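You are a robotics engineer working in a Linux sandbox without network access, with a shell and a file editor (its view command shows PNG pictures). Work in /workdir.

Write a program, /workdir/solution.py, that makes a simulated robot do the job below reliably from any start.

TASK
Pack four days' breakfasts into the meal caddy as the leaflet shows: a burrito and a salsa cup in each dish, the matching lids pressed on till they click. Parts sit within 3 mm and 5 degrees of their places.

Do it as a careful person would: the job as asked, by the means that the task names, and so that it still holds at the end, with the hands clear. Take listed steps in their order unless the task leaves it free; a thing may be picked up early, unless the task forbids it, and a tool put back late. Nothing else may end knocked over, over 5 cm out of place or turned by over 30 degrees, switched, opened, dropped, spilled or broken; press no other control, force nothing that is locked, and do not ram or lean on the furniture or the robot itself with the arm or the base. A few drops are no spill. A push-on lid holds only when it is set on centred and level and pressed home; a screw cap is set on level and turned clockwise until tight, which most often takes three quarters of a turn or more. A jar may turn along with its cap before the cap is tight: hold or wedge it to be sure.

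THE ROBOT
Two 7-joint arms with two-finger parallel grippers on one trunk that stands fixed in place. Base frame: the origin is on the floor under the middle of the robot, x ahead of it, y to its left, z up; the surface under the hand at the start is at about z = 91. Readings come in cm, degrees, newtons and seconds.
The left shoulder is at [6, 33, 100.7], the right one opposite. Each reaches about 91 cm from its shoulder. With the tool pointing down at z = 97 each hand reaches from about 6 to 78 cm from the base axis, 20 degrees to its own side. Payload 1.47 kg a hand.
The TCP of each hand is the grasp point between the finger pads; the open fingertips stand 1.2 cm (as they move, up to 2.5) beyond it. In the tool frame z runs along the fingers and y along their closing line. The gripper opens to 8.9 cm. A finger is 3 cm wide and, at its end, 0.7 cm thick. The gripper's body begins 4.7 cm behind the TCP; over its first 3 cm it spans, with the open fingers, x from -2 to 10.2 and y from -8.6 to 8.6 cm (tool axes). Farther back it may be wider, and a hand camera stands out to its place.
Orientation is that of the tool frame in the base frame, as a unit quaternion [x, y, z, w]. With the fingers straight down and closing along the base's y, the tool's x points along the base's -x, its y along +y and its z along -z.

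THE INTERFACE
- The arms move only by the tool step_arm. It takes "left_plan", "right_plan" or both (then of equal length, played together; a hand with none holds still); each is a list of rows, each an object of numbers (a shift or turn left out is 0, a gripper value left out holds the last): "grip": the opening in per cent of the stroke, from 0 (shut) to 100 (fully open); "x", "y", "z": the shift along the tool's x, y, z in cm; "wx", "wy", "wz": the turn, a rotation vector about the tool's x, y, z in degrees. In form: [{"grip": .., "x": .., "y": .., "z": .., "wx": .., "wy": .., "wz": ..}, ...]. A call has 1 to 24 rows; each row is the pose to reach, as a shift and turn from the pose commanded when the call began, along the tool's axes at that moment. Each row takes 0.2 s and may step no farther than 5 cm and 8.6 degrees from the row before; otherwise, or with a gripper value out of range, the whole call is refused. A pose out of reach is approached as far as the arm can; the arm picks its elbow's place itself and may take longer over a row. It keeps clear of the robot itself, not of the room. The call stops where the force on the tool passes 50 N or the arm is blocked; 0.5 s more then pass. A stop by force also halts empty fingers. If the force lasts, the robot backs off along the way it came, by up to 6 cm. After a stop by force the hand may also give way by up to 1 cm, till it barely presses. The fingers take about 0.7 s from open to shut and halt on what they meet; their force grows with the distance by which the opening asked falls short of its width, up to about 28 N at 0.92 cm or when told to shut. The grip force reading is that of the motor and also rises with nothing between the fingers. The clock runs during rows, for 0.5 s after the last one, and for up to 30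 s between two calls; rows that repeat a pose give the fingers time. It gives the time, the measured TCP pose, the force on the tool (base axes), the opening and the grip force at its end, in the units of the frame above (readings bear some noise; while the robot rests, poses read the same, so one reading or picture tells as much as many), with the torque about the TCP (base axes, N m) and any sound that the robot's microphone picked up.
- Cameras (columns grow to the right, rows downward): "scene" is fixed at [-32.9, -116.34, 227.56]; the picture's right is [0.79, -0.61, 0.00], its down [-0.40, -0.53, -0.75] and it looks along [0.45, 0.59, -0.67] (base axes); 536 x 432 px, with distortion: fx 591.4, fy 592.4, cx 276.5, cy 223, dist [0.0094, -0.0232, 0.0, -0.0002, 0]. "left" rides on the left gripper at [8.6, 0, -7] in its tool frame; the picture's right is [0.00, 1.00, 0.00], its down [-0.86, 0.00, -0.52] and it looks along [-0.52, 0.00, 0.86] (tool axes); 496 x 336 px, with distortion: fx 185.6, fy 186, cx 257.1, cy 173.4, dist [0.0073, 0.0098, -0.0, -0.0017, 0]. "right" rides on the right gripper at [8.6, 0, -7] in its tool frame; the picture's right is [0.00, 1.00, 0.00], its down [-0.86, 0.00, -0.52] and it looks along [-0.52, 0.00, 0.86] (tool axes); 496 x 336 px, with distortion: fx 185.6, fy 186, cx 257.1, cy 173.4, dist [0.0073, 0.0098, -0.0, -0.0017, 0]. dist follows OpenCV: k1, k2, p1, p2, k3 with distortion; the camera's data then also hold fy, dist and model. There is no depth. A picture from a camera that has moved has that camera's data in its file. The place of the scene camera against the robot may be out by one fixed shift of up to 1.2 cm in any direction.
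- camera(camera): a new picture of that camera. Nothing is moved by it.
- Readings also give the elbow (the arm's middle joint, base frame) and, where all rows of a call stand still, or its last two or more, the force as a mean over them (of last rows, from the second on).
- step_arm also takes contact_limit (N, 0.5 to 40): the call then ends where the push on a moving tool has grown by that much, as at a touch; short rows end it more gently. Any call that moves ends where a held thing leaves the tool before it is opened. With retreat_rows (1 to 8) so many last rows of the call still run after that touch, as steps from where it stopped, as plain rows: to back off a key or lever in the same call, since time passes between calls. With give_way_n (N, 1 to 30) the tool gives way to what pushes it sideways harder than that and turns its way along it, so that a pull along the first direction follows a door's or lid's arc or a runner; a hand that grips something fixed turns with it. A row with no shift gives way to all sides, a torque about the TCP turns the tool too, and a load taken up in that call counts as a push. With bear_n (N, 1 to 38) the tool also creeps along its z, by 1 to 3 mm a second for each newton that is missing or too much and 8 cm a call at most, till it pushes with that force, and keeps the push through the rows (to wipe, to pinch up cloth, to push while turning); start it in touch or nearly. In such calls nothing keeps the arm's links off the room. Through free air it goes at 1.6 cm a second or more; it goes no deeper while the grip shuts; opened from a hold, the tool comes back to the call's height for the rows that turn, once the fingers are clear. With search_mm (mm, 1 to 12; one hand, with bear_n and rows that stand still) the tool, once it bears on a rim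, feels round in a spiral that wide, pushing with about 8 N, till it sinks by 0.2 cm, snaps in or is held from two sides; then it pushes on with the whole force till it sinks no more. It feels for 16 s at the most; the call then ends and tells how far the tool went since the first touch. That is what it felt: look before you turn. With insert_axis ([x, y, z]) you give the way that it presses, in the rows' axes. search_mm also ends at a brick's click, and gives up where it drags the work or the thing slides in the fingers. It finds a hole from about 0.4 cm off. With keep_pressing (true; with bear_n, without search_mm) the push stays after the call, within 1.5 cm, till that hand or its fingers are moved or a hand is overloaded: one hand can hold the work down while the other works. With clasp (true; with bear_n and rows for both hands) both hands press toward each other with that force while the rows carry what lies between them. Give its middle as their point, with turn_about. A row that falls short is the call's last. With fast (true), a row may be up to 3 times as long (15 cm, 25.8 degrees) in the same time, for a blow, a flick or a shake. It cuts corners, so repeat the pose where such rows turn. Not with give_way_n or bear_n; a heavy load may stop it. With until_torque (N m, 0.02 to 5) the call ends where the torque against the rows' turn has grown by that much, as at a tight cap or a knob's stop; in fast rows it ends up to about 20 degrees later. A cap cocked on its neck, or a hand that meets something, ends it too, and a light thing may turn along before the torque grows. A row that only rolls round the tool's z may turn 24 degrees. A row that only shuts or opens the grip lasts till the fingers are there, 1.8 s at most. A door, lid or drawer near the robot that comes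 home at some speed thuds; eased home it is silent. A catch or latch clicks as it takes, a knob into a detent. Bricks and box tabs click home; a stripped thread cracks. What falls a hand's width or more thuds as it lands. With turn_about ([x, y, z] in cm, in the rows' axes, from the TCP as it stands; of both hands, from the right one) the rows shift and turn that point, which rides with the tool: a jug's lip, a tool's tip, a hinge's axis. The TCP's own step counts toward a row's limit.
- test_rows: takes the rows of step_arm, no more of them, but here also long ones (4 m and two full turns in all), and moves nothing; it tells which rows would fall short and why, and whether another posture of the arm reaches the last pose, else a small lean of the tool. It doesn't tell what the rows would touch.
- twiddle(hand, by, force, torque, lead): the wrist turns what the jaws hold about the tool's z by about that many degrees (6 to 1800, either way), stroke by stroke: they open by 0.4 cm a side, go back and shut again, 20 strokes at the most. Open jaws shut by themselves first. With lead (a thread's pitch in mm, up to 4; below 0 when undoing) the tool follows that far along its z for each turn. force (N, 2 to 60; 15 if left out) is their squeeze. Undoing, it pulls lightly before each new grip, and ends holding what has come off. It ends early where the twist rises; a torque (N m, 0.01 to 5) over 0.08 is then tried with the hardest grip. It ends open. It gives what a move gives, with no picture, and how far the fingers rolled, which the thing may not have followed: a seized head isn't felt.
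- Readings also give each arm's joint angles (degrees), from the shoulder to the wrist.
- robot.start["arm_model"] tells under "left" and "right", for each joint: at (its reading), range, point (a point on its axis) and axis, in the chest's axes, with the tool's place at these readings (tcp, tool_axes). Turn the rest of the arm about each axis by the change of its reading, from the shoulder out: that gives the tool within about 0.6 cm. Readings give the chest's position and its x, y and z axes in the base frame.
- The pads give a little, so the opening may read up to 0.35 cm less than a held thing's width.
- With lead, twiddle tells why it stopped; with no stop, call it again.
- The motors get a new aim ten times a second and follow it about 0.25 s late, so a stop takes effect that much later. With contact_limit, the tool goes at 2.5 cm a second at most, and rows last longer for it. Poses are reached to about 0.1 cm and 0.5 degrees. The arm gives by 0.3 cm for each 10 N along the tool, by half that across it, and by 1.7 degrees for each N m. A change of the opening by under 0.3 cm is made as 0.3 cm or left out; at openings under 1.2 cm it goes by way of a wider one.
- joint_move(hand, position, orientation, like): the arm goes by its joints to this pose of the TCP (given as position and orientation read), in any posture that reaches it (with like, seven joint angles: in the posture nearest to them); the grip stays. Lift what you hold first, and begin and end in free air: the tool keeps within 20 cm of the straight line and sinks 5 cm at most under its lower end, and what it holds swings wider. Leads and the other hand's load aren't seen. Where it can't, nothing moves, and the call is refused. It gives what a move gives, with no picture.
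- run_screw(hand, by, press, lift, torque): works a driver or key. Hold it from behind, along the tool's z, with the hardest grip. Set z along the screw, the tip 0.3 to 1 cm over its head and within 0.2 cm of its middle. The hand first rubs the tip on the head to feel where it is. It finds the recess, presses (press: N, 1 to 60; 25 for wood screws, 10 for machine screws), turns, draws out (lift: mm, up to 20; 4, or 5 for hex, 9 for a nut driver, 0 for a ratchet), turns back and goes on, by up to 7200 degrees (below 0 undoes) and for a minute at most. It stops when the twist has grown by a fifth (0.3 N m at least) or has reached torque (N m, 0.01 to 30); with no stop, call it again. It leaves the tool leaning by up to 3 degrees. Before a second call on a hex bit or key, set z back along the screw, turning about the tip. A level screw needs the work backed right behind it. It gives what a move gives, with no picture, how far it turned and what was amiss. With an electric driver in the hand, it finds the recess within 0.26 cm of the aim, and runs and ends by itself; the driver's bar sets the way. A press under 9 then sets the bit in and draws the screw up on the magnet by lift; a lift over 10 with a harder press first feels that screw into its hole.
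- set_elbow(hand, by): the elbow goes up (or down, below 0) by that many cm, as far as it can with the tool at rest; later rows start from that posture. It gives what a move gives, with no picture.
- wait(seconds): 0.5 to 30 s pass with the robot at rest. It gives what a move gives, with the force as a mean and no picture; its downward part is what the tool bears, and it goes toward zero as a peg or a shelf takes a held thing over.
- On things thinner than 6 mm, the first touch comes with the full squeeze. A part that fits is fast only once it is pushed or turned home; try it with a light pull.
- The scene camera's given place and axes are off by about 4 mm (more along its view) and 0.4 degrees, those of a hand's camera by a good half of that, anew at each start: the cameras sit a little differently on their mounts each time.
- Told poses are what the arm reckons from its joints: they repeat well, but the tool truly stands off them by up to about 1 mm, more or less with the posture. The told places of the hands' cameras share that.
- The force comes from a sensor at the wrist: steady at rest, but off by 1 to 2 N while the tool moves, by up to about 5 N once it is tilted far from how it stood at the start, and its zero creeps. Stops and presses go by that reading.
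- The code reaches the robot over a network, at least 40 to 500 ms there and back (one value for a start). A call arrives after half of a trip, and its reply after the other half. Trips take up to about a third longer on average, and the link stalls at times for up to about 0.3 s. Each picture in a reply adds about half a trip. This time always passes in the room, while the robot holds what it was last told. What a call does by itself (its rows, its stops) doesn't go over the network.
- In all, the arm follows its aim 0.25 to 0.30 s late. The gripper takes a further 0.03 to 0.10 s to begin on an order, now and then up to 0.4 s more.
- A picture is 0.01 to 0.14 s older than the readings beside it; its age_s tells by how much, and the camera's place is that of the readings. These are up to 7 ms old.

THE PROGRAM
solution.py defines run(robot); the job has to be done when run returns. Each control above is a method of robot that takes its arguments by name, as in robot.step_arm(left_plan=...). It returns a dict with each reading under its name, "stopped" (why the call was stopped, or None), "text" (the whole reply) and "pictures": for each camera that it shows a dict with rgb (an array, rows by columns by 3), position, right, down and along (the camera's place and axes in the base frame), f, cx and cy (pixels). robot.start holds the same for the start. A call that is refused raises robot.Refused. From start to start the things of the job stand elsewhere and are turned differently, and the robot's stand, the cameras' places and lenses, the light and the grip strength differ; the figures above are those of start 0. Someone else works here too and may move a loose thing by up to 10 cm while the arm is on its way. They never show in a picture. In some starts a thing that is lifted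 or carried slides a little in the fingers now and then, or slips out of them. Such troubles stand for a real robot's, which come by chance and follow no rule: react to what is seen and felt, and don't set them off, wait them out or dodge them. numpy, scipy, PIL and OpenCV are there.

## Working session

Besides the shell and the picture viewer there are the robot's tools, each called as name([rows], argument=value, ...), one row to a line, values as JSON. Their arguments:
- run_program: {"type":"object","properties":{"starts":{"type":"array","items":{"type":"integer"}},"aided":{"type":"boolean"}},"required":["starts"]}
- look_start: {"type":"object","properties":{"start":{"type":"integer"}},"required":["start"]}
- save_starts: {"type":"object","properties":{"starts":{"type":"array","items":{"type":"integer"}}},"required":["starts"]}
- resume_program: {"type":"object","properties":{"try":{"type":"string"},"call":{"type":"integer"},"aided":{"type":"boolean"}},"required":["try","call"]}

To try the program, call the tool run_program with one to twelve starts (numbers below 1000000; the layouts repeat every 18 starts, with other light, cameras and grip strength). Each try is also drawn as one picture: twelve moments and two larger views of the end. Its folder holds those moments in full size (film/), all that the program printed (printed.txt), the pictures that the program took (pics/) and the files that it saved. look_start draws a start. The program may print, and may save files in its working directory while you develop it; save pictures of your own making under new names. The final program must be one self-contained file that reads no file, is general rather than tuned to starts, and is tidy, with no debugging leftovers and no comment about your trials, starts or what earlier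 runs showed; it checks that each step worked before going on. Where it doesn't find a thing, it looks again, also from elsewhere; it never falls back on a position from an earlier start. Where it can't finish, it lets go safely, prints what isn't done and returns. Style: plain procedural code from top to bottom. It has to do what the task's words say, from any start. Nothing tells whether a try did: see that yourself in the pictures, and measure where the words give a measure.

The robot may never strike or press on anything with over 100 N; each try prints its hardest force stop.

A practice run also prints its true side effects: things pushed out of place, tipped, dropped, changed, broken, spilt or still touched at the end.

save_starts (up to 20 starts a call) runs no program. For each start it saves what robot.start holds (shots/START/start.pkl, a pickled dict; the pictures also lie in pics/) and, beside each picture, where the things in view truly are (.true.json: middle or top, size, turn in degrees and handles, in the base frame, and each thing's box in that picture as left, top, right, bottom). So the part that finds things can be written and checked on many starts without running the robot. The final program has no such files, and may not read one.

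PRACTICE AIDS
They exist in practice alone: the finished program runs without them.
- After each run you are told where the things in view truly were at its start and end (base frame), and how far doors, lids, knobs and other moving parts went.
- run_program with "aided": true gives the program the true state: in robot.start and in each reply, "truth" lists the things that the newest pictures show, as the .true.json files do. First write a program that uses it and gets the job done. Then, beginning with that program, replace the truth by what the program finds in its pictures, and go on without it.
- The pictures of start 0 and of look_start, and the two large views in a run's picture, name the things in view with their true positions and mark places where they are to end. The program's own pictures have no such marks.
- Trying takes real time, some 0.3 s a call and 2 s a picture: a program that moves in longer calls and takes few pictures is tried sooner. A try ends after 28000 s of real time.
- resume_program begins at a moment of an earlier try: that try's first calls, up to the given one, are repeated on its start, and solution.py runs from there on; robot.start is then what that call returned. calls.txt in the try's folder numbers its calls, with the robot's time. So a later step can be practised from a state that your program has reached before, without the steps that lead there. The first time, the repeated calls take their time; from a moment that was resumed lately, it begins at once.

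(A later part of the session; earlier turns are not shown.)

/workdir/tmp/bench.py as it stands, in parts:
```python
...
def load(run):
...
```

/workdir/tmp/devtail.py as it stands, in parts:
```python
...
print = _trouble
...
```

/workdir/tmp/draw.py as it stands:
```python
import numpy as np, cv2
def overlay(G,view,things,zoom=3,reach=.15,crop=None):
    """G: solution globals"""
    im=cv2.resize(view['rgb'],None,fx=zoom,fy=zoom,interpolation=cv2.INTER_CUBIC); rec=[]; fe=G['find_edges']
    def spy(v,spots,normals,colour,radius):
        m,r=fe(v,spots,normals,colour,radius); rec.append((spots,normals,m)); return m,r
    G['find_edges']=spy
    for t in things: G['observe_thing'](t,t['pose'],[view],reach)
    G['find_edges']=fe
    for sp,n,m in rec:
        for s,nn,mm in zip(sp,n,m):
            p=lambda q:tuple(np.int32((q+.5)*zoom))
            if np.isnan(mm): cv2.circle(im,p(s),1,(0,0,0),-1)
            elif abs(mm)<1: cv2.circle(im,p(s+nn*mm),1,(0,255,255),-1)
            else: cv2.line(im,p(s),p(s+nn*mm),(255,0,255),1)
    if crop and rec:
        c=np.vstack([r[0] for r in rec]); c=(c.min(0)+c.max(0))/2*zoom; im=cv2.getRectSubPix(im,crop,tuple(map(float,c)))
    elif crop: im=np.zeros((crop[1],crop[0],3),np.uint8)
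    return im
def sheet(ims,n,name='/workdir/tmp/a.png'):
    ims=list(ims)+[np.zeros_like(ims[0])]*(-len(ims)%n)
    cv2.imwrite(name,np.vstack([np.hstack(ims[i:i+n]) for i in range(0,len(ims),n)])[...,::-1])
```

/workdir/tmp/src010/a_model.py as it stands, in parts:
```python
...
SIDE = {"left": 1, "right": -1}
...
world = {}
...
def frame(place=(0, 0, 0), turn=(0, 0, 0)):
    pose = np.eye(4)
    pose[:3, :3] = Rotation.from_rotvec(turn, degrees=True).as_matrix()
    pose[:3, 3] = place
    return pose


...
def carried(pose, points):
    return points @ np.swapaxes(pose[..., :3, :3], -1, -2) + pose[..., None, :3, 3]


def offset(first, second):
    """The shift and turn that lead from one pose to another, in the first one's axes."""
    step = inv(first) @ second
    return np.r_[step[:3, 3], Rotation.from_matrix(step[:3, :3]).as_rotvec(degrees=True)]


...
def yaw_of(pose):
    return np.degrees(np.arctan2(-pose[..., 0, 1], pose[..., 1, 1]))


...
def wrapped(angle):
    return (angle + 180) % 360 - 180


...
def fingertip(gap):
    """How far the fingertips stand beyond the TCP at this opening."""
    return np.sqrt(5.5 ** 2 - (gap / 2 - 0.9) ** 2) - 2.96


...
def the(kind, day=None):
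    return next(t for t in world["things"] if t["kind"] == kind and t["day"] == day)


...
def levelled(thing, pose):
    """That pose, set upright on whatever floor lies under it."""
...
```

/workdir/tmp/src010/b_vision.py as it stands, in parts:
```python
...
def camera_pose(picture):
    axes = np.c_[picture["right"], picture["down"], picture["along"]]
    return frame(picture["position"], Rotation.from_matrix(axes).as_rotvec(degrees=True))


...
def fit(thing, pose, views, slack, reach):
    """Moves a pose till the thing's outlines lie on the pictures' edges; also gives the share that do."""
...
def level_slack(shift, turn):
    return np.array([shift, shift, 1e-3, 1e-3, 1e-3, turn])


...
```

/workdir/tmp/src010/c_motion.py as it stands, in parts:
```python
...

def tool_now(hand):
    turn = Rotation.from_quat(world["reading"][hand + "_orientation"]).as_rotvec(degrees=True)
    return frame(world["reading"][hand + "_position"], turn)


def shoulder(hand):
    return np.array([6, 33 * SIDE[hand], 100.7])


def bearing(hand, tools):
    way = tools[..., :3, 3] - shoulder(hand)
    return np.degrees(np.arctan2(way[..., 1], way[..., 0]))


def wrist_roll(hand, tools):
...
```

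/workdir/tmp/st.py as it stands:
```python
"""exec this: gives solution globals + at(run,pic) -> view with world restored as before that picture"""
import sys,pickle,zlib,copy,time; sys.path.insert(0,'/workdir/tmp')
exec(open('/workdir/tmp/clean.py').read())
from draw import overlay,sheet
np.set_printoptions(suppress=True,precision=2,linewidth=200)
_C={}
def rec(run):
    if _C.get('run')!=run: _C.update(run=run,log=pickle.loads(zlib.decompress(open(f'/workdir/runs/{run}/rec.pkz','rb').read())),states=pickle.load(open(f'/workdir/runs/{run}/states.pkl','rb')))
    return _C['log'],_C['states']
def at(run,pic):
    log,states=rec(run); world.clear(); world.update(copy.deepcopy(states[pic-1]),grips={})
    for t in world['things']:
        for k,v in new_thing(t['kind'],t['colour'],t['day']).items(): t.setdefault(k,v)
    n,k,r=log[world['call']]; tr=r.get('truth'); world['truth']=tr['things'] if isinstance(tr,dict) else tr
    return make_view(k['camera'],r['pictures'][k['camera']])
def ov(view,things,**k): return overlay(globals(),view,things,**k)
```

```bash
cd /workdir && cat > tmp/t_mount.py <<'E'
exec(open('tmp/st.py').read()); exec(open('tmp/bench.py').read())
from scipy.optimize import least_squares
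np.set_printoptions(precision=3)
for run in ('010_start0','010_start20','010_start22','010_start29'):
    cams=load(run); log=_C['log']
    for h in SIDE:
        world['reading']=log[0]
        P=[(tool_now(h),camera_pose(log[0]['pictures'][h]))]
        for hand,r,reading in cams:
            if hand==h:
                world['reading']=reading
                P.append((tool_now(h),camera_pose(r['pictures'][h])))
        m0=inv(P[0][0])@P[0][1]
        def res(v):
            out=[]
            for T,C in P:
                T2=frame(turn=v[9:12])@T; T2[:3,3]=T[:3,3]+v[6:9]
                out.append(offset(T2,C@inv(m0@frame(v[:3],v[3:6]))))
            return np.array(out)
        s=least_squares(lambda v:res(v).ravel(),np.zeros(12),loss='soft_l1',f_scale=.02)
        r=res(s.x)
        print(run,h,'mount',offset(np.eye(4),m0@frame(s.x[:3],s.x[3:6])),'bias',s.x[6:],'sd',r.std(0),'start',r[0])
        if run=='010_start0' and h=='right':
            for (T,C),x in zip(P[:25],r): print(T[:3,3],round(yaw_of(T)),x)
E
python3 tmp/t_mount.py
```

```text
010_start0 left mount [  8.573  -0.016  -7.024 -24.417 -24.391  87.51 ] bias [ 0.026 -0.017 -0.025 -0.009 -0.014 -0.057] sd [0.027 0.027 0.027 0.052 0.057 0.059] start [-0.002  0.002  0.005  0.001  0.055 -0.014]
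010_start0 right mount [  8.555   0.003  -6.985 -24.387 -24.418  87.589] bias [-0.037 -0.063 -0.049 -0.028  0.011  0.021] sd [0.025 0.046 0.034 0.066 0.063 0.062] start [-0.002 -0.008 -0.005 -0.005 -0.016 -0.062]
[ 37.36 -11.75 116.98] 0 [-0.002 -0.008 -0.005 -0.005 -0.016 -0.062]
[ 43.96 -48.06 115.96] -180 [ 0.008 -0.061  0.016  0.008 -0.016 -0.1  ]
[ 59.96 -41.91 115.88] -180 [ 0.05   0.033 -0.112 -0.062  0.075  0.09 ]
[ 57.07 -15.14 116.15] 180 [-0.013 -0.11  -0.029  0.093  0.121 -0.082]
[ 33.16 -28.35 100.52] -166 [ 0.063  0.067 -0.046  0.181 -0.053  0.005]
[ 33.32 -28.63  95.62] -166 [ 0.    -0.004  0.002 -0.002  0.107  0.049]
[ 44.3   -3.02 102.27] -148 [-0.011  0.034  0.006  0.045 -0.048 -0.028]
[ 44.31  -3.12 102.21] -148 [ 0.021 -0.04   0.009  0.056 -0.033 -0.069]
[ 50.65  -0.45 102.17] -148 [-0.012  0.012  0.019 -0.021 -0.003  0.024]
[50.56 -0.53 97.09] -148 [ 0.009  0.021  0.029  0.036 -0.044  0.039]
[ 44.16  -3.16 102.16] -149 [ 0.032 -0.032  0.071  0.095 -0.121  0.002]
[ 44.36  -3.15 102.02] -148 [ 0.004  0.018 -0.012 -0.063 -0.094 -0.043]
[ 33.03 -37.13 100.69] 166 [ 0.015 -0.002 -0.019  0.009 -0.1   -0.038]
[ 32.77 -37.08  95.56] 166 [ 0.026  0.019 -0.038 -0.025  0.    -0.026]
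[ 44.73 -11.72 102.13] -148 [-0.005  0.01  -0.012  0.071  0.128  0.044]
[ 44.62 -11.69 102.18] -149 [ 0.035 -0.028  0.019 -0.03  -0.079 -0.003]
[ 51.09  -8.87 102.1 ] -148 [-0.031  0.023  0.032 -0.037  0.061 -0.073]
[50.98 -9.08 97.18] -148 [ 0.024 -0.015  0.015 -0.013  0.094 -0.09 ]
[ 44.5  -11.7  102.17] -148 [ 0.007  0.02  -0.018  0.044  0.029 -0.085]
[ 44.66 -11.66 102.26] -148 [-0.032 -0.06   0.013 -0.086  0.026 -0.054]
[ 37.62 -52.17 100.75] 149 [-0.005  0.012 -0.028 -0.047  0.007 -0.021]
[ 37.54 -52.34  95.79] 149 [-0.013  0.018 -0.001 -0.013 -0.012 -0.007]
[ 43.53  14.76 102.31] -149 [-0.022 -0.005 -0.021  0.076 -0.02   0.047]
[ 43.75  14.96 102.38] -149 [-0.006  0.082  0.045 -0.039 -0.068  0.012]
[ 39.3    3.75 107.99] -180 [ 0.033  0.012  0.031 -0.116  0.04   0.052]
010_start20 left mount [  8.556   0.02   -6.996 -24.406 -24.419  87.659] bias [-0.017 -0.015  0.008 -0.063 -0.01   0.14 ] sd [0.02  0.021 0.023 0.04  0.039 0.038] start [ 0.049 -0.037  0.006  0.026  0.023 -0.038]
010_start20 right mount [  8.572   0.022  -7.034 -24.412 -24.405  87.628] bias [-0.019  0.059 -0.078 -0.049 -0.014  0.113] sd [0.016 0.024 0.026 0.053 0.059 0.053] start [ 0.016  0.005 -0.007  0.073 -0.046 -0.011]
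010_start22 left mount [  8.565  -0.009  -7.031 -24.393 -24.388  87.529] bias [-0.01  -0.007 -0.021  0.119  0.029 -0.067] sd [0.021 0.024 0.044 0.052 0.063 0.055] start [0.03  0.023 0.026 0.01  0.014 0.037]
010_start22 right mount [  8.571  -0.006  -7.063 -24.396 -24.394  87.559] bias [-0.065  0.054 -0.115  0.13   0.02  -0.018] sd [0.028 0.04  0.047 0.064 0.064 0.054] start [-0.03  -0.008  0.013 -0.021 -0.056  0.041]
010_start29 left mount [  8.568   0.008  -7.032 -24.392 -24.401  87.628] bias [-0.015  0.022 -0.035  0.006 -0.033  0.086] sd [0.024 0.029 0.029 0.052 0.057 0.058] start [-0.028 -0.004 -0.01  -0.027 -0.011  0.072]
010_start29 right mount [  8.563   0.001  -7.04  -24.383 -24.403  87.545] bias [ 0.072  0.026 -0.096 -0.035 -0.033 -0.015] sd [0.021 0.033 0.02  0.064 0.05  0.057] start [-0.004  0.006 -0.02  -0.08   0.004  0.024]
```

```bash
cd /workdir && tmp/lg 010_start29 0 999 "pic\|gap [4-8]\|fingers\|follow\| find .*True\|held  *est" | cut -c1-130
```

```text
 16.5 find THU cup False None .29 .00 .00 .25 .24 .00 s0.00 
 16.5 find THU cup False None .29 .00 .00 .34 .25 .00 s0.00 
 16.5 leaflet [72.5 2.2] [-.24 .07 -.08 .32 -.01 .13] [-.04 -.02 -.05 -.01 .11 .13]
 30.9 PLAN TUE dish try 1 left cost .2 take (63.54 28.83 2.84 y-178.5 t0.0) put (57.66 6.68 4.04 y172.5 t0.0) 
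 48.3 lower .02 touch [.04 .02 -.02 0 0 -.24]
 52.0 put TUE dish [-.05 .02 0 -.12] .96 e [-.04 0 0 ] dyaw .4 tilt 0
 52.0 PLAN THU dish try 1 left cost .7 take (62.70 36.82 3.06 y-178.5 t10.0) put (55.16 -10.37 4.26 y172.5 t10.0) 
 70.9 lower -.03 free [.01 0 .03 -.03 -.09 -.12]
 74.4 put THU dish [-.04 .07 0 .1 ] .70 e [-.04 .09 0 ] dyaw -.4 tilt 0
 74.4 PLAN MON dish try 1 left cost 10.4 take (76.30 45.91 3.06 y-9.1 t10.0) put (58.99 15.20 4.26 y172.5 t10.0) 
 97.1 lower .56 touch [0 .02 -.57 -.21 -.11 .25]
 103.9 lower .57 touch [0 .02 -.58 .43 -.27 -.18]
 110.2 lower .84 touch [-.11 .08 -.83 -.24 .12 -.29]
 118.0 lower .0 touch [.07 0 -.01 -.26 .12 -.41]
 120.9 put MON dish [-.05 .13 0 .13] .96 e [-.03 .01 0 ] dyaw -.4 tilt 0
 120.9 PLAN WED dish try 1 left cost 41.7 take (71.22 63.75 3.21 y122.5 t13.0) put (64.82 32.59 3.21 y180.0 t13.0) RELAY
 138.7 PLAN WED dish try 2 left cost .4 take (67.11 45.54 2.84 y151.9 t0.0) put (56.49 -1.87 4.04 y172.5 t0.0) 
 157.8 lower .01 touch [-.01 0 -.01 .02 .01 -.01]
 161.2 put WED dish [-.02 .01 0 -.07] .96 e [-.07 .1 0 ] dyaw .4 tilt 0
 163.2 PLAN MON burrito try 1 left cost .3 take (43.76 50.40 3.90 y176.4 t0.0) put (56.19 15.56 5.10 y172.6 t0.0) 
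 180.9 lower -.07 free [-.04 -.04 -.83 -.23 .13 .08]
 184.1 put MON burrito [.12 0 0 179.23] .92 e [-.12 -.15 0 ] dyaw -.2 tilt 0
 184.1 PLAN WED burrito try 1 left cost .3 take (43.50 43.02 3.90 y179.2 t0.0) put (53.90 -1.45 5.10 y172.4 t0.0) 
 201.0 lower .06 free [-.02 .02 -.88 .09 -.01 .04]
 205.2 put WED burrito [.17 -.08 0 -177.98] .92 e [-.13 -.11 0 ] dyaw .4 tilt 0
 205.2 PLAN TUE burrito try 1 left cost .4 take (44.03 57.67 3.90 y-179.6 t0.0) put (54.99 7.07 5.10 y172.5 t0.0) 
 225.2 lower .01 free [-.01 .02 -.96 .47 .2 .38]
 230.0 put TUE burrito [.18 -.01 0 179.55] .92 e [-.12 -.08 0 ] dyaw -.1 tilt 0
 230.0 PLAN THU burrito try 1 left cost .7 take (42.94 35.71 4.13 y177.6 t10.0) put (52.48 -9.94 5.33 y172.5 t10.0) 
 247.7 lower .07 free [.17 -.02 -.85 .52 .1 .18]
 252.4 put THU burrito [.07 -.07 0 -178.24] .76 e [-.17 -.11 0 ] dyaw 1.3 tilt 0
 261.8 PLAN THU cup try 1 right cost .0 take (38.58 -32.43 4.54 y179.9 t0.0) put (61.83 -11.13 6.14 y-157.4 t0.0) 
 279.5 lower .0 touch [.03 -.02 0 .11 .04 .16]
 282.7 put THU cup [-.11 -.02 0 119.77] .97 e [.08 .11 .05] dyaw .0 tilt 0
 288.1 PLAN MON cup try 1 left cost .5 take (42.07 -23.76 4.76 y119.9 t10.0) put (64.98 14.56 6.36 y157.7 t10.0) 
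 308.3 lower .02 touch [0 .01 -.02 -.06 .03 -.08]
 311.4 put MON cup [-.03 .05 0 134.86] .96 e [-.08 .06 .05] dyaw .0 tilt 0
 316.9 PLAN WED cup try 1 right cost .5 take (36.77 -42.55 4.76 y164.9 t10.0) put (62.71 -2.71 6.36 y-157.6 t10.0) 
 328.1 held SLID [.02 -.27 0 ] e [.15 .02 -.06] dyaw .0 tilt 4
 335.8 lower .08 touch [.05 -.07 -.08 -.04 .07 -.05]
 339.6 put WED cup [-.17 .02 0 134.37] .96 e [.01 .07 .05] dyaw .0 tilt 0
 339.6 PLAN TUE cup try 1 right cost 1.4 take (46.26 -33.19 4.88 y179.6 t18.0) put (63.65 5.60 6.48 y-142.7 t18.0) 
 358.7 lower .01 free [.02 -.06 0 -.07 .16 .37]
 361.9 put TUE cup [-.02 -.11 0 134.18] .96 e [-.07 .07 .05] dyaw .0 tilt 0
 364.9 PLAN THU lid try 1 right cost .3 take (62.92 -42.04 3.49 y-176.5 t0.0) put (55.51 -10.70 6.37 y172.8 t0.0) 
 377.9 held SLID [.01 -.55 0 ] 
 383.5 lower -.01 touch [.02 .03 .01 .14 .34 .03]
 386.9 put THU lid [-.03 .01 0 -.09] .94 
 388.6 HEARD snap
 394.0 press True
 394.0 PLAN WED lid try 1 right cost .3 take (61.41 -23.42 3.49 y-177.5 t0.0) put (56.64 -1.72 6.37 y172.5 t0.0) 
 413.2 lower .04 touch [.03 -.05 -.04 -.24 -.22 .15]
 416.5 put WED lid [-.11 0 . .05] .94 e [.07 .12 -.02] dyaw .5 tilt 0
 422.9 HEARD snap
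 423.7 press True
 423.7 PLAN MON lid try 1 right cost 4.3 take (74.21 -31.84 3.91 y178.8 t25.0) put (58.41 15.33 6.79 y172.6 t25.0) 
 446.8 lower .02 touch [.01 .04 -.02 -.09 -.05 -.26]
 450.2 put MON lid [-.01 .02 0 -.09] .95 e [0 .05 -.02] dyaw -.5 tilt 0
 463.0 HEARD snap
 463.8 press True
 463.8 PLAN TUE lid try 1 right cost 15.9 take (70.70 -52.20 3.71 y169.9 t10.0) put (37.82 -.09 3.71 y-90.0 t10.0) RELAY
 479.4 held SLID [-.14 -.9 -2.03] e [-.05 .27 .03] dyaw -.0 tilt 2
 484.7 lower .19 touch [.01 0 -.19 .19 .06 -.39]
 488.1 put TUE lid [9.27 -18.87 -2.88 -81.79] .94 e [-.04 .06 0 ] dyaw .5 tilt 0
 493.8 PLAN TUE lid try 2 left cost .4 take (37.86 .06 3.49 y90.5 t0.0) put (57.80 6.73 6.37 y172.3 t0.0) 
 517.5 lower .01 touch [.07 .06 -.01 .09 -.35 .12]
 520.9 put TUE lid [.01 .1 0 -.25] .94 e [-.03 0 -.02] dyaw .1 tilt 0
 522.6 HEARD snap
 528.1 press True
 535.6 TROUBLE All four breakfasts are packed and their lids clicked.
```

```bash
cd /workdir && tmp/lg 010_start22 0 999 "pic\|gap [4-8]\|fingers\|follow\| find .*True\|held  *est" | cut -c1-130
```

```text
 17.0 leaflet [77.5 5.4] [-.18 -.1 .05 -.04 .28 -.14] [.09 .21 .09 .14 -.05 .14]
 29.8 PLAN THU dish try 1 left cost .4 take (67.64 40.94 2.84 y176.3 t0.0) put (41.68 7.81 4.04 y95.3 t0.0) 
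 47.9 lower .0 touch [.03 .02 0 0 . .05]
 51.5 put THU dish [.01 .16 0 .23] .96 e [-.02 .06 0 ] dyaw -.3 tilt 0
 51.5 PLAN TUE dish try 1 left cost .4 take (65.23 29.70 2.84 y172.3 t0.0) put (58.90 9.36 4.04 y95.5 t0.0) 
 69.8 lower .0 touch [.03 -.01 0 .15 -.04 .07]
 73.5 put TUE dish [-.01 .13 0 .1 ] .96 e [-.02 .06 0 ] dyaw .4 tilt 0
 73.5 PLAN MON dish try 1 left cost .9 take (66.89 50.30 3.06 y-177.6 t10.0) put (67.41 10.33 4.26 y95.3 t10.0) 
 93.7 lower .01 touch [.01 -.03 -.01 .27 -.24 .29]
 97.2 put MON dish [0 .03 0 -.11] .73 e [.01 .11 0 ] dyaw .2 tilt 0
 97.2 UNREACHABLE left hand would fall short: row 4, 5 (row 4: joint 7 at its end (1 is at the shoulder); short by 1.6 cm and 17.0
 102.0 PLAN WED dish try 1 left cost 2.7 take (65.87 64.22 3.06 y150.4 t10.0) put (50.30 8.29 4.26 y-84.7 t10.0) 
 114.8 held SLID [-.26 .1 1.39] e [-.06 .1 .12] dyaw -.5 tilt 0
 121.1 lower .14 touch [-.01 .05 -.14 -.04 -.25 .03]
 124.6 put WED dish [0 .25 0 .04] .95 e [.01 -.13 0 ] dyaw .4 tilt 0
 128.3 PLAN WED burrito try 1 left cost .4 take (46.22 33.03 3.90 y177.3 t0.0) put (50.00 10.99 5.10 y95.5 t0.0) 
 145.5 lower .04 free [-.02 0 -.84 -.01 .1 -.42]
 148.8 put WED burrito [-.06 -.04 0 -177.29] .86 e [.04 .07 0 ] dyaw 1.1 tilt 0
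 148.8 PLAN THU burrito try 1 left cost .4 take (46.32 40.18 3.90 y179.7 t0.0) put (41.49 10.23 5.10 y95.7 t0.0) 
 167.6 lower -.05 free [-.04 -.04 -.82 .24 .09 -.17]
 170.9 put THU burrito [-.02 -.04 0 -177.97] .85 e [-.07 .21 0 ] dyaw .8 tilt 0
 170.9 PLAN TUE burrito try 1 left cost .6 take (46.53 47.49 3.90 y176.7 t0.0) put (58.66 11.85 5.10 y95.5 t0.0) 
 190.7 lower -.01 free [.04 -.04 -.75 .02 -.1 -.32]
 194.0 put TUE burrito [.1 0 0 -179.74] .87 e [-.08 .12 0 ] dyaw .7 tilt 0
 194.0 PLAN MON burrito try 1 left cost 1.0 take (46.42 54.78 4.13 y-179.3 t10.0) put (67.17 13.11 5.33 y95.3 t10.0) 
 214.5 lower -.06 free [.08 -.02 -.72 -.34 .3 .38]
 219.4 put MON burrito [.04 -.05 0 -179.69] .92 e [-.07 .14 0 ] dyaw .5 tilt 0
 227.8 PLAN WED cup try 1 right cost .2 take (49.62 -21.96 4.54 y-165.6 t0.0) put (50.86 1.96 6.14 y-114.6 t0.0) 
 246.5 lower -.0 touch [.05 -.04 0 -.44 .22 .06]
 249.9 put WED cup [.16 -.16 0 -135.04] .79 e [-.13 -.02 .05] dyaw .0 tilt 0
 254.8 PLAN WED cup try 2 left cost .3 take (50.67 2.08 6.14 y125.5 t0.0) put (50.84 1.93 6.14 y125.5 t0.0) 
 272.9 lower .01 touch [.02 -.07 -.01 -.11 .03 -.04]
 277.2 put WED cup [-.14 .01 0 -135.23] .97 e [-.05 .06 .05] dyaw .0 tilt 0
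 281.4 PLAN THU cup try 1 right cost .2 take (45.59 -28.85 4.54 y179.5 t0.0) put (42.34 1.19 6.14 y-114.6 t0.0) 
 298.7 lower .01 touch [-.02 -.01 -.01 -.12 -.13 -.15]
 301.9 put THU cup LOST [.04 .03 0 -119.77] .34 e [-.03 -.2 .05] dyaw .0 tilt 0
 317.0 PLAN TUE cup try 1 right cost .6 take (53.10 -30.93 4.76 y179.6 t10.0) put (59.24 2.55 6.36 y-114.6 t10.0) 
 337.9 lower -.01 free [0 -.01 .01 -.15 -.06 -.15]
 341.9 put TUE cup LOST [-.02 .02 0 -119.78] .33 e [.08 -.14 .05] dyaw .0 tilt 0
 351.4 PLAN TUE cup try 2 left cost .3 take (59.21 2.94 6.14 y125.9 t0.0) put (59.39 2.72 6.14 y125.5 t0.0) 
 368.6 lower .02 touch [.04 .03 -.02 0 .01 .02]
 371.9 put TUE cup [-.06 .09 0 -120.29] .97 e [. .06 .05] dyaw .0 tilt 0
 381.3 PLAN MON cup try 1 right cost 1.5 take (45.35 -50.79 4.88 y149.4 t18.0) put (67.48 3.36 6.48 y-144.9 t18.0) 
 399.7 lower .0 touch [.02 .04 0 -.21 -.15 .26]
 402.9 put MON cup [-.02 -.07 0 -120.33] .92 e [-.15 .08 .05] dyaw .0 tilt 0
 405.0 PLAN THU lid try 1 right cost .9 take (67.42 -35.86 3.49 y179.9 t0.0) put (41.47 7.56 6.37 y96.2 t0.0) 
 420.9 held 
 426.9 lower .01 touch [.02 -.05 -.01 .16 -.22 .26]
 429.8 put THU lid [-.04 0 . -.2 ] .95 
 431.0 HEARD snap
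 436.5 press True
 436.5 PLAN WED lid try 1 right cost .9 take (64.43 -15.56 3.49 y-177.4 t0.0) put (50.55 8.42 6.37 y95.0 t0.0) 
 455.9 lower -.01 touch [-.06 .02 .01 -.25 .07 -.27]
 458.9 put WED lid [.03 -.1 0 .22] .94 e [.02 .12 -.02] dyaw -.4 tilt 0
 460.6 HEARD snap
 466.3 press True
 466.3 PLAN TUE lid try 1 right cost 6.4 take (61.67 -45.48 3.71 y166.6 t10.0) put (58.99 8.99 6.59 y95.7 t10.0) 
 488.5 lower .43 touch [-.05 .02 -.43 .09 -.53 .03]
 496.0 lower .39 touch [-.06 -.04 -.39 -.31 -.64 -.02]
 504.2 lower .03 touch [-.05 -.02 -.02 .15 -.13 .03]
 507.7 put TUE lid [-.02 -.23 0 .25] .94 e [-.02 .12 -.02] dyaw -.3 tilt 0
 515.6 HEARD snap
 521.3 press True
 527.1 PLAN MON lid try 1 right cost 16.0 take (72.96 -26.16 3.71 y174.4 t10.0) put (61.15 -8.28 3.71 y180.0 t10.0) RELAY
 543.3 lower .01 touch [.03 -.06 0 -.13 0 .22]
 546.8 put MON lid [7.49 17.64 -2.88 84.42] .95 e [-.18 .11 0 ] dyaw -.2 tilt 0
 551.1 PLAN MON lid try 2 left cost 2.0 take (60.94 -8.09 3.84 y179.8 t18.0) put (67.19 10.65 6.72 y95.4 t18.0) 
 573.0 lower .03 touch [-.02 -.03 -.04 0 -.19 .01]
 576.5 put MON lid [-.03 -.07 0 .32] .95 e [.01 .16 -.02] dyaw .6 tilt 0
 590.0 press False
 590.0 PLAN MON lid try 3 left cost 2.2 take (67.37 10.64 6.72 y95.6 t18.0) put (67.34 10.57 6.72 y95.3 t18.0) 
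 604.1 lower .53 touch [.13 -.01 -.51 -.45 .04 .19]
 613.8 lower .03 touch [-.02 0 -.04 .03 -.36 -.14]
 616.7 put MON lid [-.01 -.02 0 .22] .95 e [0 .1 -.02] dyaw .5 tilt 0
 631.0 press False
 631.0 PLAN MON lid try 4 left cost 3.1 take (67.35 10.58 6.72 y95.5 t18.0) put (67.34 10.57 6.72 y95.3 t18.0) 
 647.9 lower .02 touch [.01 .05 -.02 .15 .08 -.05]
 651.4 put MON lid [.04 -.02 0 .08] .95 e [.05 .1 -.02] dyaw .3 tilt 0
 657.5 HEARD snap
 659.1 press True
 667.2 TROUBLE All four breakfasts are packed and their lids clicked.
```

```bash
cd /workdir && cat > tmp/t_press.py <<'E'
exec(open('tmp/st.py').read()); exec(open('tmp/bench.py').read())
np.set_printoptions(precision=2)
for run in sys.argv[1:]:
    log=pickle.loads(zlib.decompress(open(f'/workdir/runs/{run}/rec.pkz','rb').read())); print(run)
    tr=None; prev=log[0]
    for i,(n,k,r) in enumerate(log[1:],1):
        if isinstance(r,str): continue
        if n=='step_arm' and (k.get('contact_limit',0)>10 or k.get('bear_n')):
            h='left' if 'left_plan' in k else 'right'; world['reading']=r; T=tool_now(h)
            tilt=np.degrees(np.arccos(-T[2,2])); tip=(T@frame((-1.5*(tilt>2),0,fingertip(0))))[:3,3]
            d=min([x for x in tr if x['name'].endswith('dish')],key=lambda x:norm(x['centre']-tip))
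            D=frame((*d['centre'][:2],92.2),(0,0,d['yaw']))
            print(i,h[0],'t %.1f dt %.1f'%(r['time_s'],r['time_s']-prev['time_s']),k.get('contact_limit'),k.get('bear_n'),'tilt %.0f head %.0f'%(tilt,wrapped(yaw_of(T)-d['yaw']+90)),'tip',carried(inv(D),tip[None])[0],'F',np.array(r[h+'_wrist_force'])@D[:3,:3],r.get('heard'),log[i+1][2].get('heard'),(r['stopped'] or '')[:75])
        if n=='camera' and r.get('truth'): tr=r['truth']
        if 'time_s' in r and 'left_position' in r: prev=r
E
python3 tmp/t_press.py 010_start0 010_start20 010_start22 010_start29
```

```text
010_start0
271 r t 431.4 dt 4.8 24 None tilt 0 head -2 tip [ 0.07 -0.01  4.95] F [ 1.   -0.13  1.8 ] snap None stopped in row 20 (right hand): the force on the tool changed by as much as
291 r t 465.4 dt 4.9 24 None tilt 1 head -2 tip [ 0.11 -0.06  4.98] F [ 2.85 -1.5  18.2 ] None None 
294 r t 472.4 dt 5.0 33 None tilt 1 head -2 tip [ 0.07 -0.03  5.  ] F [ 2.36 -1.28 19.  ] None None 
341 l t 548.2 dt 5.0 24 None tilt 0 head -1 tip [0.   0.02 4.98] F [-0.61 -0.49  2.5 ] snap None stopped in row 20 (left hand): the force on the tool changed by as much as 
368 r t 600.5 dt 4.8 24 None tilt 1 head -2 tip [ 0.14 -0.05  4.9 ] F [ 3.99 -3.14 20.9 ] snap None 
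388 r t 635.0 dt 5.1 24 None tilt 0 head -2 tip [0.14 0.06 4.95] F [ 0.69 -0.32  2.3 ] snap None stopped in row 20 (right hand): the force on the tool changed by as much as
010_start20
271 r t 394.0 dt 4.6 24 None tilt 1 head 5 tip [-0.06  0.09  4.99] F [ 1.78 -4.27 20.2 ] None None 
274 r t 400.1 dt 4.6 33 None tilt 1 head 5 tip [-0.04  0.05  4.99] F [ 0.96 -3.21 18.8 ] None None 
299 r t 431.6 dt 4.5 24 None tilt 1 head 5 tip [-0.03  0.02  4.97] F [ 0.71 -3.48 18.3 ] None snap 
333 r t 478.3 dt 4.6 24 None tilt 16 head 5 tip [-0.04 -0.01  4.97] F [ 1.61 -1.81 16.  ] None None 
336 r t 484.5 dt 4.5 33 None tilt 16 head 5 tip [-0.02 -0.03  5.  ] F [ 1.2  -1.84 16.1 ] None None 
358 l t 515.9 dt 4.6 24 None tilt 1 head 5 tip [ 0.2  -0.22  4.99] F [-1.78 -2.02 18.6 ] None None 
361 l t 522.0 dt 4.6 33 None tilt 0 head 5 tip [ 0.01 -0.15  5.05] F [-5.55 -6.13 19.6 ] snap None 
388 r t 564.8 dt 4.6 24 None tilt 1 head 5 tip [-0.13 -0.01  4.99] F [ 0.95 -2.1  18.3 ] None None 
391 r t 570.8 dt 4.5 33 None tilt 1 head 5 tip [-0.16  0.02  5.01] F [ 1.12 -1.72 16.9 ] None None 
411 r t 595.1 dt 4.6 24 None tilt 15 head 5 tip [ 0.01 -0.08  4.97] F [ 1.28 -3.68 16.6 ] None None 
414 r t 601.3 dt 4.6 33 None tilt 16 head 5 tip [-0.01 -0.01  4.98] F [ 1.76 -3.86 16.5 ] None snap 
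010_start22
280 r t 435.6 dt 4.6 24 None tilt 1 head -6 tip [-0.1  -0.14  4.95] F [ 3.64  4.04 21.5 ] snap None 
300 r t 465.3 dt 4.7 24 None tilt 1 head -6 tip [-0.07 -0.22  4.98] F [ 3.53  2.95 19.3 ] snap None 
332 l t 520.3 dt 4.7 24 None tilt 1 head 85 tip [-0.05 -0.07  4.91] F [ 5.43 -4.49 20.4 ] snap None 
371 l t 582.6 dt 4.6 24 None tilt 15 head 10 tip [-0.16 -0.18  5.01] F [ 2.32  0.1  15.1 ] None None 
374 l t 589.0 dt 4.7 33 None tilt 16 head 10 tip [-0.18 -0.13  5.  ] F [ 1.8  -0.06 16.1 ] None None 
399 l t 622.9 dt 4.7 24 None tilt 15 head 10 tip [-0.05  0.01  5.01] F [ 2.69 -0.24 15.7 ] None None 
402 l t 629.4 dt 4.7 33 None tilt 15 head 10 tip [-0.05 -0.03  5.01] F [ 1.15 -0.6  15.3 ] None None 
422 l t 657.5 dt 4.7 24 None tilt 16 head 10 tip [-0.07  0.01  5.  ] F [ 2.18 -0.29 16.4 ] None snap 
010_start29
263 r t 393.2 dt 4.6 24 None tilt 0 head -8 tip [-0.05  0.1   4.87] F [ 5.3 -6.2 20.9] snap None 
283 r t 422.9 dt 4.6 24 None tilt 1 head -7 tip [-0.27  0.1   4.93] F [ 1.61 -2.8  17.6 ] None snap 
303 r t 456.3 dt 4.6 24 None tilt 25 head 7 tip [-0.08  0.07  4.99] F [ 1.19  0.15 16.2 ] None None 
306 r t 463.0 dt 4.6 33 None tilt 26 head 7 tip [-0.16  0.04  4.95] F [ 0.41  0.76 14.6 ] None snap 
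343 l t 527.3 dt 4.7 24 None tilt 1 head 8 tip [0.16 0.1  4.9 ] F [-2.76 -5.54 20.1 ] snap None 
```

```bash
cd /workdir && tmp/lg 010_start22 290 352 "gap" | cut -c1-140; tmp/lg 010_start29 252 263 "gap" | cut -c1-140; sed -n 115,160p src/b_vision.py; cat tmp/draw.py
```

```text
 291.6 pic 51 call 192
 291.6 fingers [.02 .01 .03 .38 .02] .96
 291.6 held e [.01 -.17 .1 ] dyaw .0 tilt 0
 291.6 follow caddy [.11 -.06 -.05] .75 e [-.14 .07 .05] dyaw .4 tilt 0
 291.6 follow THU dish [.11 .05 .43] .94 e [-.17 -.01 0 ] dyaw -.1 tilt 0
 291.6 follow THU burrito [-.13 -.12 -.18] .93 e [-.31 0 . ] dyaw -.0 tilt 0
 298.7 lower .01 touch [-.02 -.01 -.01 -.12 -.13 -.15]
 301.9 pic 52 call 199
 301.9 follow THU dish [-.03 -.01 -.08] .93 e [-.14 .01 0 ] dyaw -.2 tilt 0
 301.9 follow THU burrito [.01 .01 -.34] .88 e [-.29 .02 0 ] dyaw -.4 tilt 0
 301.9 put THU cup LOST [.04 .03 0 -119.77] .34 e [-.03 -.2 .05] dyaw .0 tilt 0
 311.2 pic 53 call 203
 311.2 find THU cup True (42.24 1.30 1.60 y66.5 t0.0) .95 s0.00 e [-.06 0 .05] dyaw .0 tilt 0
 317.0 PLAN TUE cup try 1 right cost .6 take (53.10 -30.93 4.76 y179.6 t10.0) put (59.24 2.55 6.36 y-114.6 t10.0) 
 319.7 pic 54 call 208
 319.7 follow TUE cup [-.01 .03 .01] .95 e [-.14 .1 .05] dyaw .0 tilt 0
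 325.4 pic 55 call 211
 325.4 fingers [0 .12 -.04 .17 0 ] .96
 330.1 pic 56 call 214
 330.1 fingers [.04 -.06 .1 -.61 0 ] .90
 330.1 held e [.07 -.15 -.06] dyaw .0 tilt 0
 330.1 follow TUE dish [-.02 .03 .07] .92 e [-.13 .04 0 ] dyaw .5 tilt 0
 330.1 follow TUE burrito [. .04 2.06] .89 e [-.19 .07 0 ] dyaw 1.9 tilt 0
 337.9 lower -.01 free [0 -.01 .01 -.15 -.06 -.15]
 341.9 pic 57 call 221
 341.9 follow TUE dish [.01 -.01 -.1 ] .89 e [-.14 .05 0 ] dyaw .4 tilt 0
 341.9 follow TUE burrito [0 -.01 .16] .93 e [-.19 .06 0 ] dyaw 2.0 tilt 0
 341.9 put TUE cup LOST [-.02 .02 0 -119.78] .33 e [.08 -.14 .05] dyaw .0 tilt 0
 351.4 pic 58 call 225
 351.4 find TUE cup True (59.21 2.94 1.60 y65.9 t0.0) .95 s0.00 e [-.09 .04 .05] dyaw .0 tilt 0
 351.4 PLAN TUE cup try 2 left cost .3 take (59.21 2.94 6.14 y125.9 t0.0) put (59.39 2.72 6.14 y125.5 t0.0) 
 252.4 pic 45 call 168
 252.4 follow THU dish [.02 -.02 -.07] .86 e [-.01 .1 0 ] dyaw -.4 tilt 0
 252.4 put THU burrito [.07 -.07 0 -178.24] .76 e [-.17 -.11 0 ] dyaw 1.3 tilt 0
 254.1 pic 46 call 170
 261.8 pic 47 call 174
 261.8 find THU cup True (38.58 -32.43 -.00 y-.1 t0.0) .91 s0.00 e [.08 .07 .05] dyaw .0 tilt 0
 261.8 PLAN THU cup try 1 right cost .0 take (38.58 -32.43 4.54 y179.9 t0.0) put (61.83 -11.13 6.14 y-157.4 t0.0) 
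    rows = np.arange(len(spots))
    found = fall[rows, best] > 0.45
    best = best + 6
    if colour not in ("black", "white"):
        rgb = rgb - rgb.mean(-1, keepdims=True)
    contrast = rgb[rows, best - 3] - rgb[rows, best + 4]
    slope = -gaussian_filter1d((rgb * contrast[:, None]).sum(-1), 1, axis=1, order=1)
    best = best + np.argmax(slope[rows[:, None], best[:, None] + np.arange(-4, 4)], 1) - 4
    before, peak, after = (slope[rows, best + k] for k in (-1, 0, 1))
    fine = np.clip((before - after) / np.minimum(2 * (before - 2 * peak + after), -1e-6), -1, 1)
    runs_on = (level[:, len(steps) // 2 - 2:len(steps) // 2 + 7].min(1) > 0.8) & (colour in HUES)
    return np.where(found, steps[best] + fine / 2, np.nan), runs_on


def observe(parts, pose, view, screens, reach):
    """Compares outlines with a picture. Per visible sample: the miss in pixels, the pixels per cm,
    its say, whether the colour runs on, and how it moves with the thing and with the camera."""
    eye = eye_of(view)
    to_camera = inv(eye) @ pose
    samples = [outline_samples(view, to_camera, part[0]) for part in parts]
    part = np.repeat(np.arange(len(parts)), [len(s[0]) for s in samples])
    points, ways = (np.vstack([s[k] for s in samples]) for k in (0, 1))
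    seen = in_frame(view, pixels(view, points))
    seen[seen] = ~hidden(eye, carried(eye, points[seen]), screens)
    part, points, ways = part[seen], points[seen], ways[seen]
    spots = pixels(view, points)
    normals = (pixels(view, points + 1e-3 * ways) - spots)[:, ::-1] * (1, -1)
    normals /= norm(normals, axis=1, keepdims=True) + 1e-12
    push = np.c_[normals, -(normals * points[:, :2]).sum(1) / points[:, 2]] * view["f"] / points[:, 2:]
    scale = norm(push, axis=1)
    miss, runs_on = np.zeros(len(part)), np.zeros(len(part), bool)
    colours = np.array([p[1] for p in parts])[part]
    for colour in set(colours):
        rows = colours == colour
        length = {"white": min(reach, 0.3), "cream": max(reach, 0.3)}.get(colour, reach)
        radius = np.clip(scale[rows] * length, 2, 25)
        miss[rows], runs_on[rows] = find_edges(view, spots[rows], normals[rows], colour, radius)
    local = push @ to_camera[:3, :3]
    return {"miss": miss, "scale": scale, "say": np.array([p[2] for p in parts])[part], "runs on": runs_on,
            "rough": scale * np.where(colours == "cream", 0.2, 0.05),
            "weight": np.where(colours == "white", 0.2 if reach < 0.45 else 0.0, 1.0),
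            "by thing": np.c_[local, np.radians(np.cross(carried(inv(to_camera), points), local))],
            "by camera": -np.c_[push, np.radians(np.cross(points, push))]}


def observe_thing(thing, pose, views, reach):
import numpy as np, cv2
def overlay(G,view,things,zoom=3,reach=.15,crop=None):
    """G: solution globals"""
    im=cv2.resize(view['rgb'],None,fx=zoom,fy=zoom,interpolation=cv2.INTER_CUBIC); rec=[]; fe=G['find_edges']
    def spy(v,spots,normals,colour,radius):
        m,r=fe(v,spots,normals,colour,radius); rec.append((spots,normals,m)); return m,r
    G['find_edges']=spy
    for t in things: G['observe_thing'](t,t['pose'],[view],reach)
    G['find_edges']=fe
    for sp,n,m in rec:
        for s,nn,mm in zip(sp,n,m):
            p=lambda q:tuple(np.int32((q+.5)*zoom))
            if np.isnan(mm): cv2.circle(im,p(s),1,(0,0,0),-1)
            elif abs(mm)<1: cv2.circle(im,p(s+nn*mm),1,(0,255,255),-1)
            else: cv2.line(im,p(s),p(s+nn*mm),(255,0,255),1)
    if crop and rec:
        c=np.vstack([r[0] for r in rec]); c=(c.min(0)+c.max(0))/2*zoom; im=cv2.getRectSubPix(im,crop,tuple(map(float,c)))
    elif crop: im=np.zeros((crop[1],crop[0],3),np.uint8)
    return im
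def sheet(ims,n,name='/workdir/tmp/a.png'):
    ims=list(ims)+[np.zeros_like(ims[0])]*(-len(ims)%n)
    cv2.imwrite(name,np.vstack([np.hstack(ims[i:i+n]) for i in range(0,len(ims),n)])[...,::-1])
```

```bash
cd /workdir && cat > tmp/x.py <<'E'
exec(open('tmp/st.py').read())
ims=[]
for pic,day in ((52,3),(57,1)):
    v=at('010_start22',pic); t=the('cup',day); t['pose']=levelled(t,t['pose'])
    ims.append(ov(v,[t],zoom=5,reach=.3,crop=(500,500)))
    print(fit(t,t['pose'],[v],level_slack(.5,3),.5)[1])
    ims.append(cv2.resize(v['rgb'],(500,500)))
sheet(ims,2)
E
python3 tmp/x.py
```

```text
0.340889781401677
0.32818699649937483
```

View /workdir/tmp/a.png

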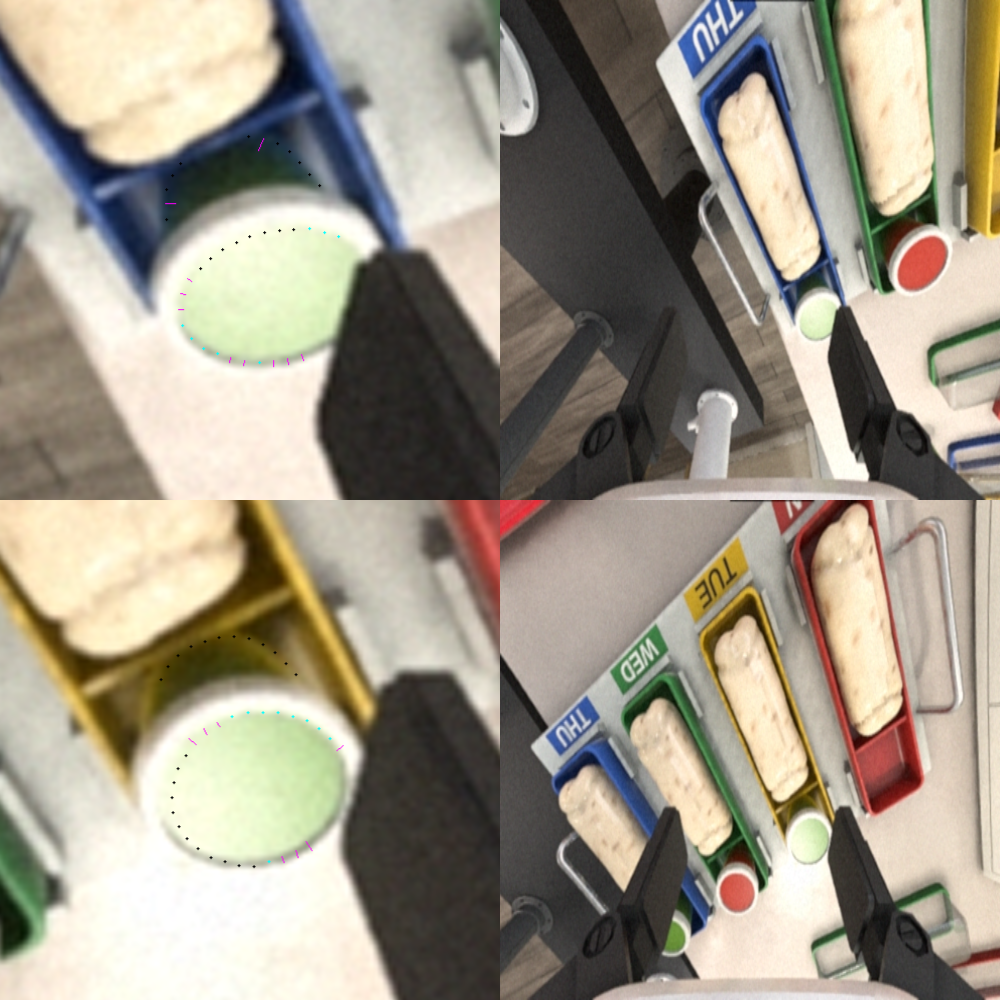

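```bash
cd /workdir && ls runs/010_start22 | head -20; python3 - <<'E'
import re
def sub(f,a,b):
    s=open(f).read(); assert s.count(a)==1,(f,a,s.count(a)); open(f,'w').write(s.replace(a,b))
open('tmp/ed.py','w').write('''def sub(f,a,b):
    f='/workdir/src/'+{'a':'a_model','b':'b_vision','c':'c_motion','d':'d_job'}[f]+'.py'
    s=open(f).read(); assert s.count(a)==1,(f,a,s.count(a)); open(f,'w').write(s.replace(a,b))
''')
E
python3 - <<'E'
exec(open('/workdir/tmp/ed.py').read())
sub('c','''def tool_now(hand):
    turn = Rotation.from_quat(world["reading"][hand + "_orientation"]).as_rotvec(degrees=True)
    return frame(world["reading"][hand + "_position"], turn)
''','''def tool_now(hand):
    """The tool's pose as last read, less the steady error that the readings show against the pictures."""
    turn = Rotation.from_quat(world["reading"][hand + "_orientation"]).as_rotvec(degrees=True)
    error = np.median(world["misreadings"][hand][-12:] or [np.zeros(6)], 0)
    return frame(world["reading"][hand + "_position"] - error[:3], -error[3:]) @ frame(turn=turn)


def note_misreading(view):
    """Keeps how far the tool's reading lay from the pose that came with a picture."""
    hand, reading = view["hand"], view["reading"]
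    turn = Rotation.from_quat(reading[hand + "_orientation"]) * Rotation.from_matrix(view["tool"][:3, :3]).inv()
    shift = reading[hand + "_position"] - view["tool"][:3, 3]
    world["misreadings"][hand].append(np.r_[shift, turn.as_rotvec(degrees=True)])
''')
E
```

```text
calls.txt
film
film.png
out.txt
pics
printed.txt
rec.pkz
solution.py
states.pkl
```

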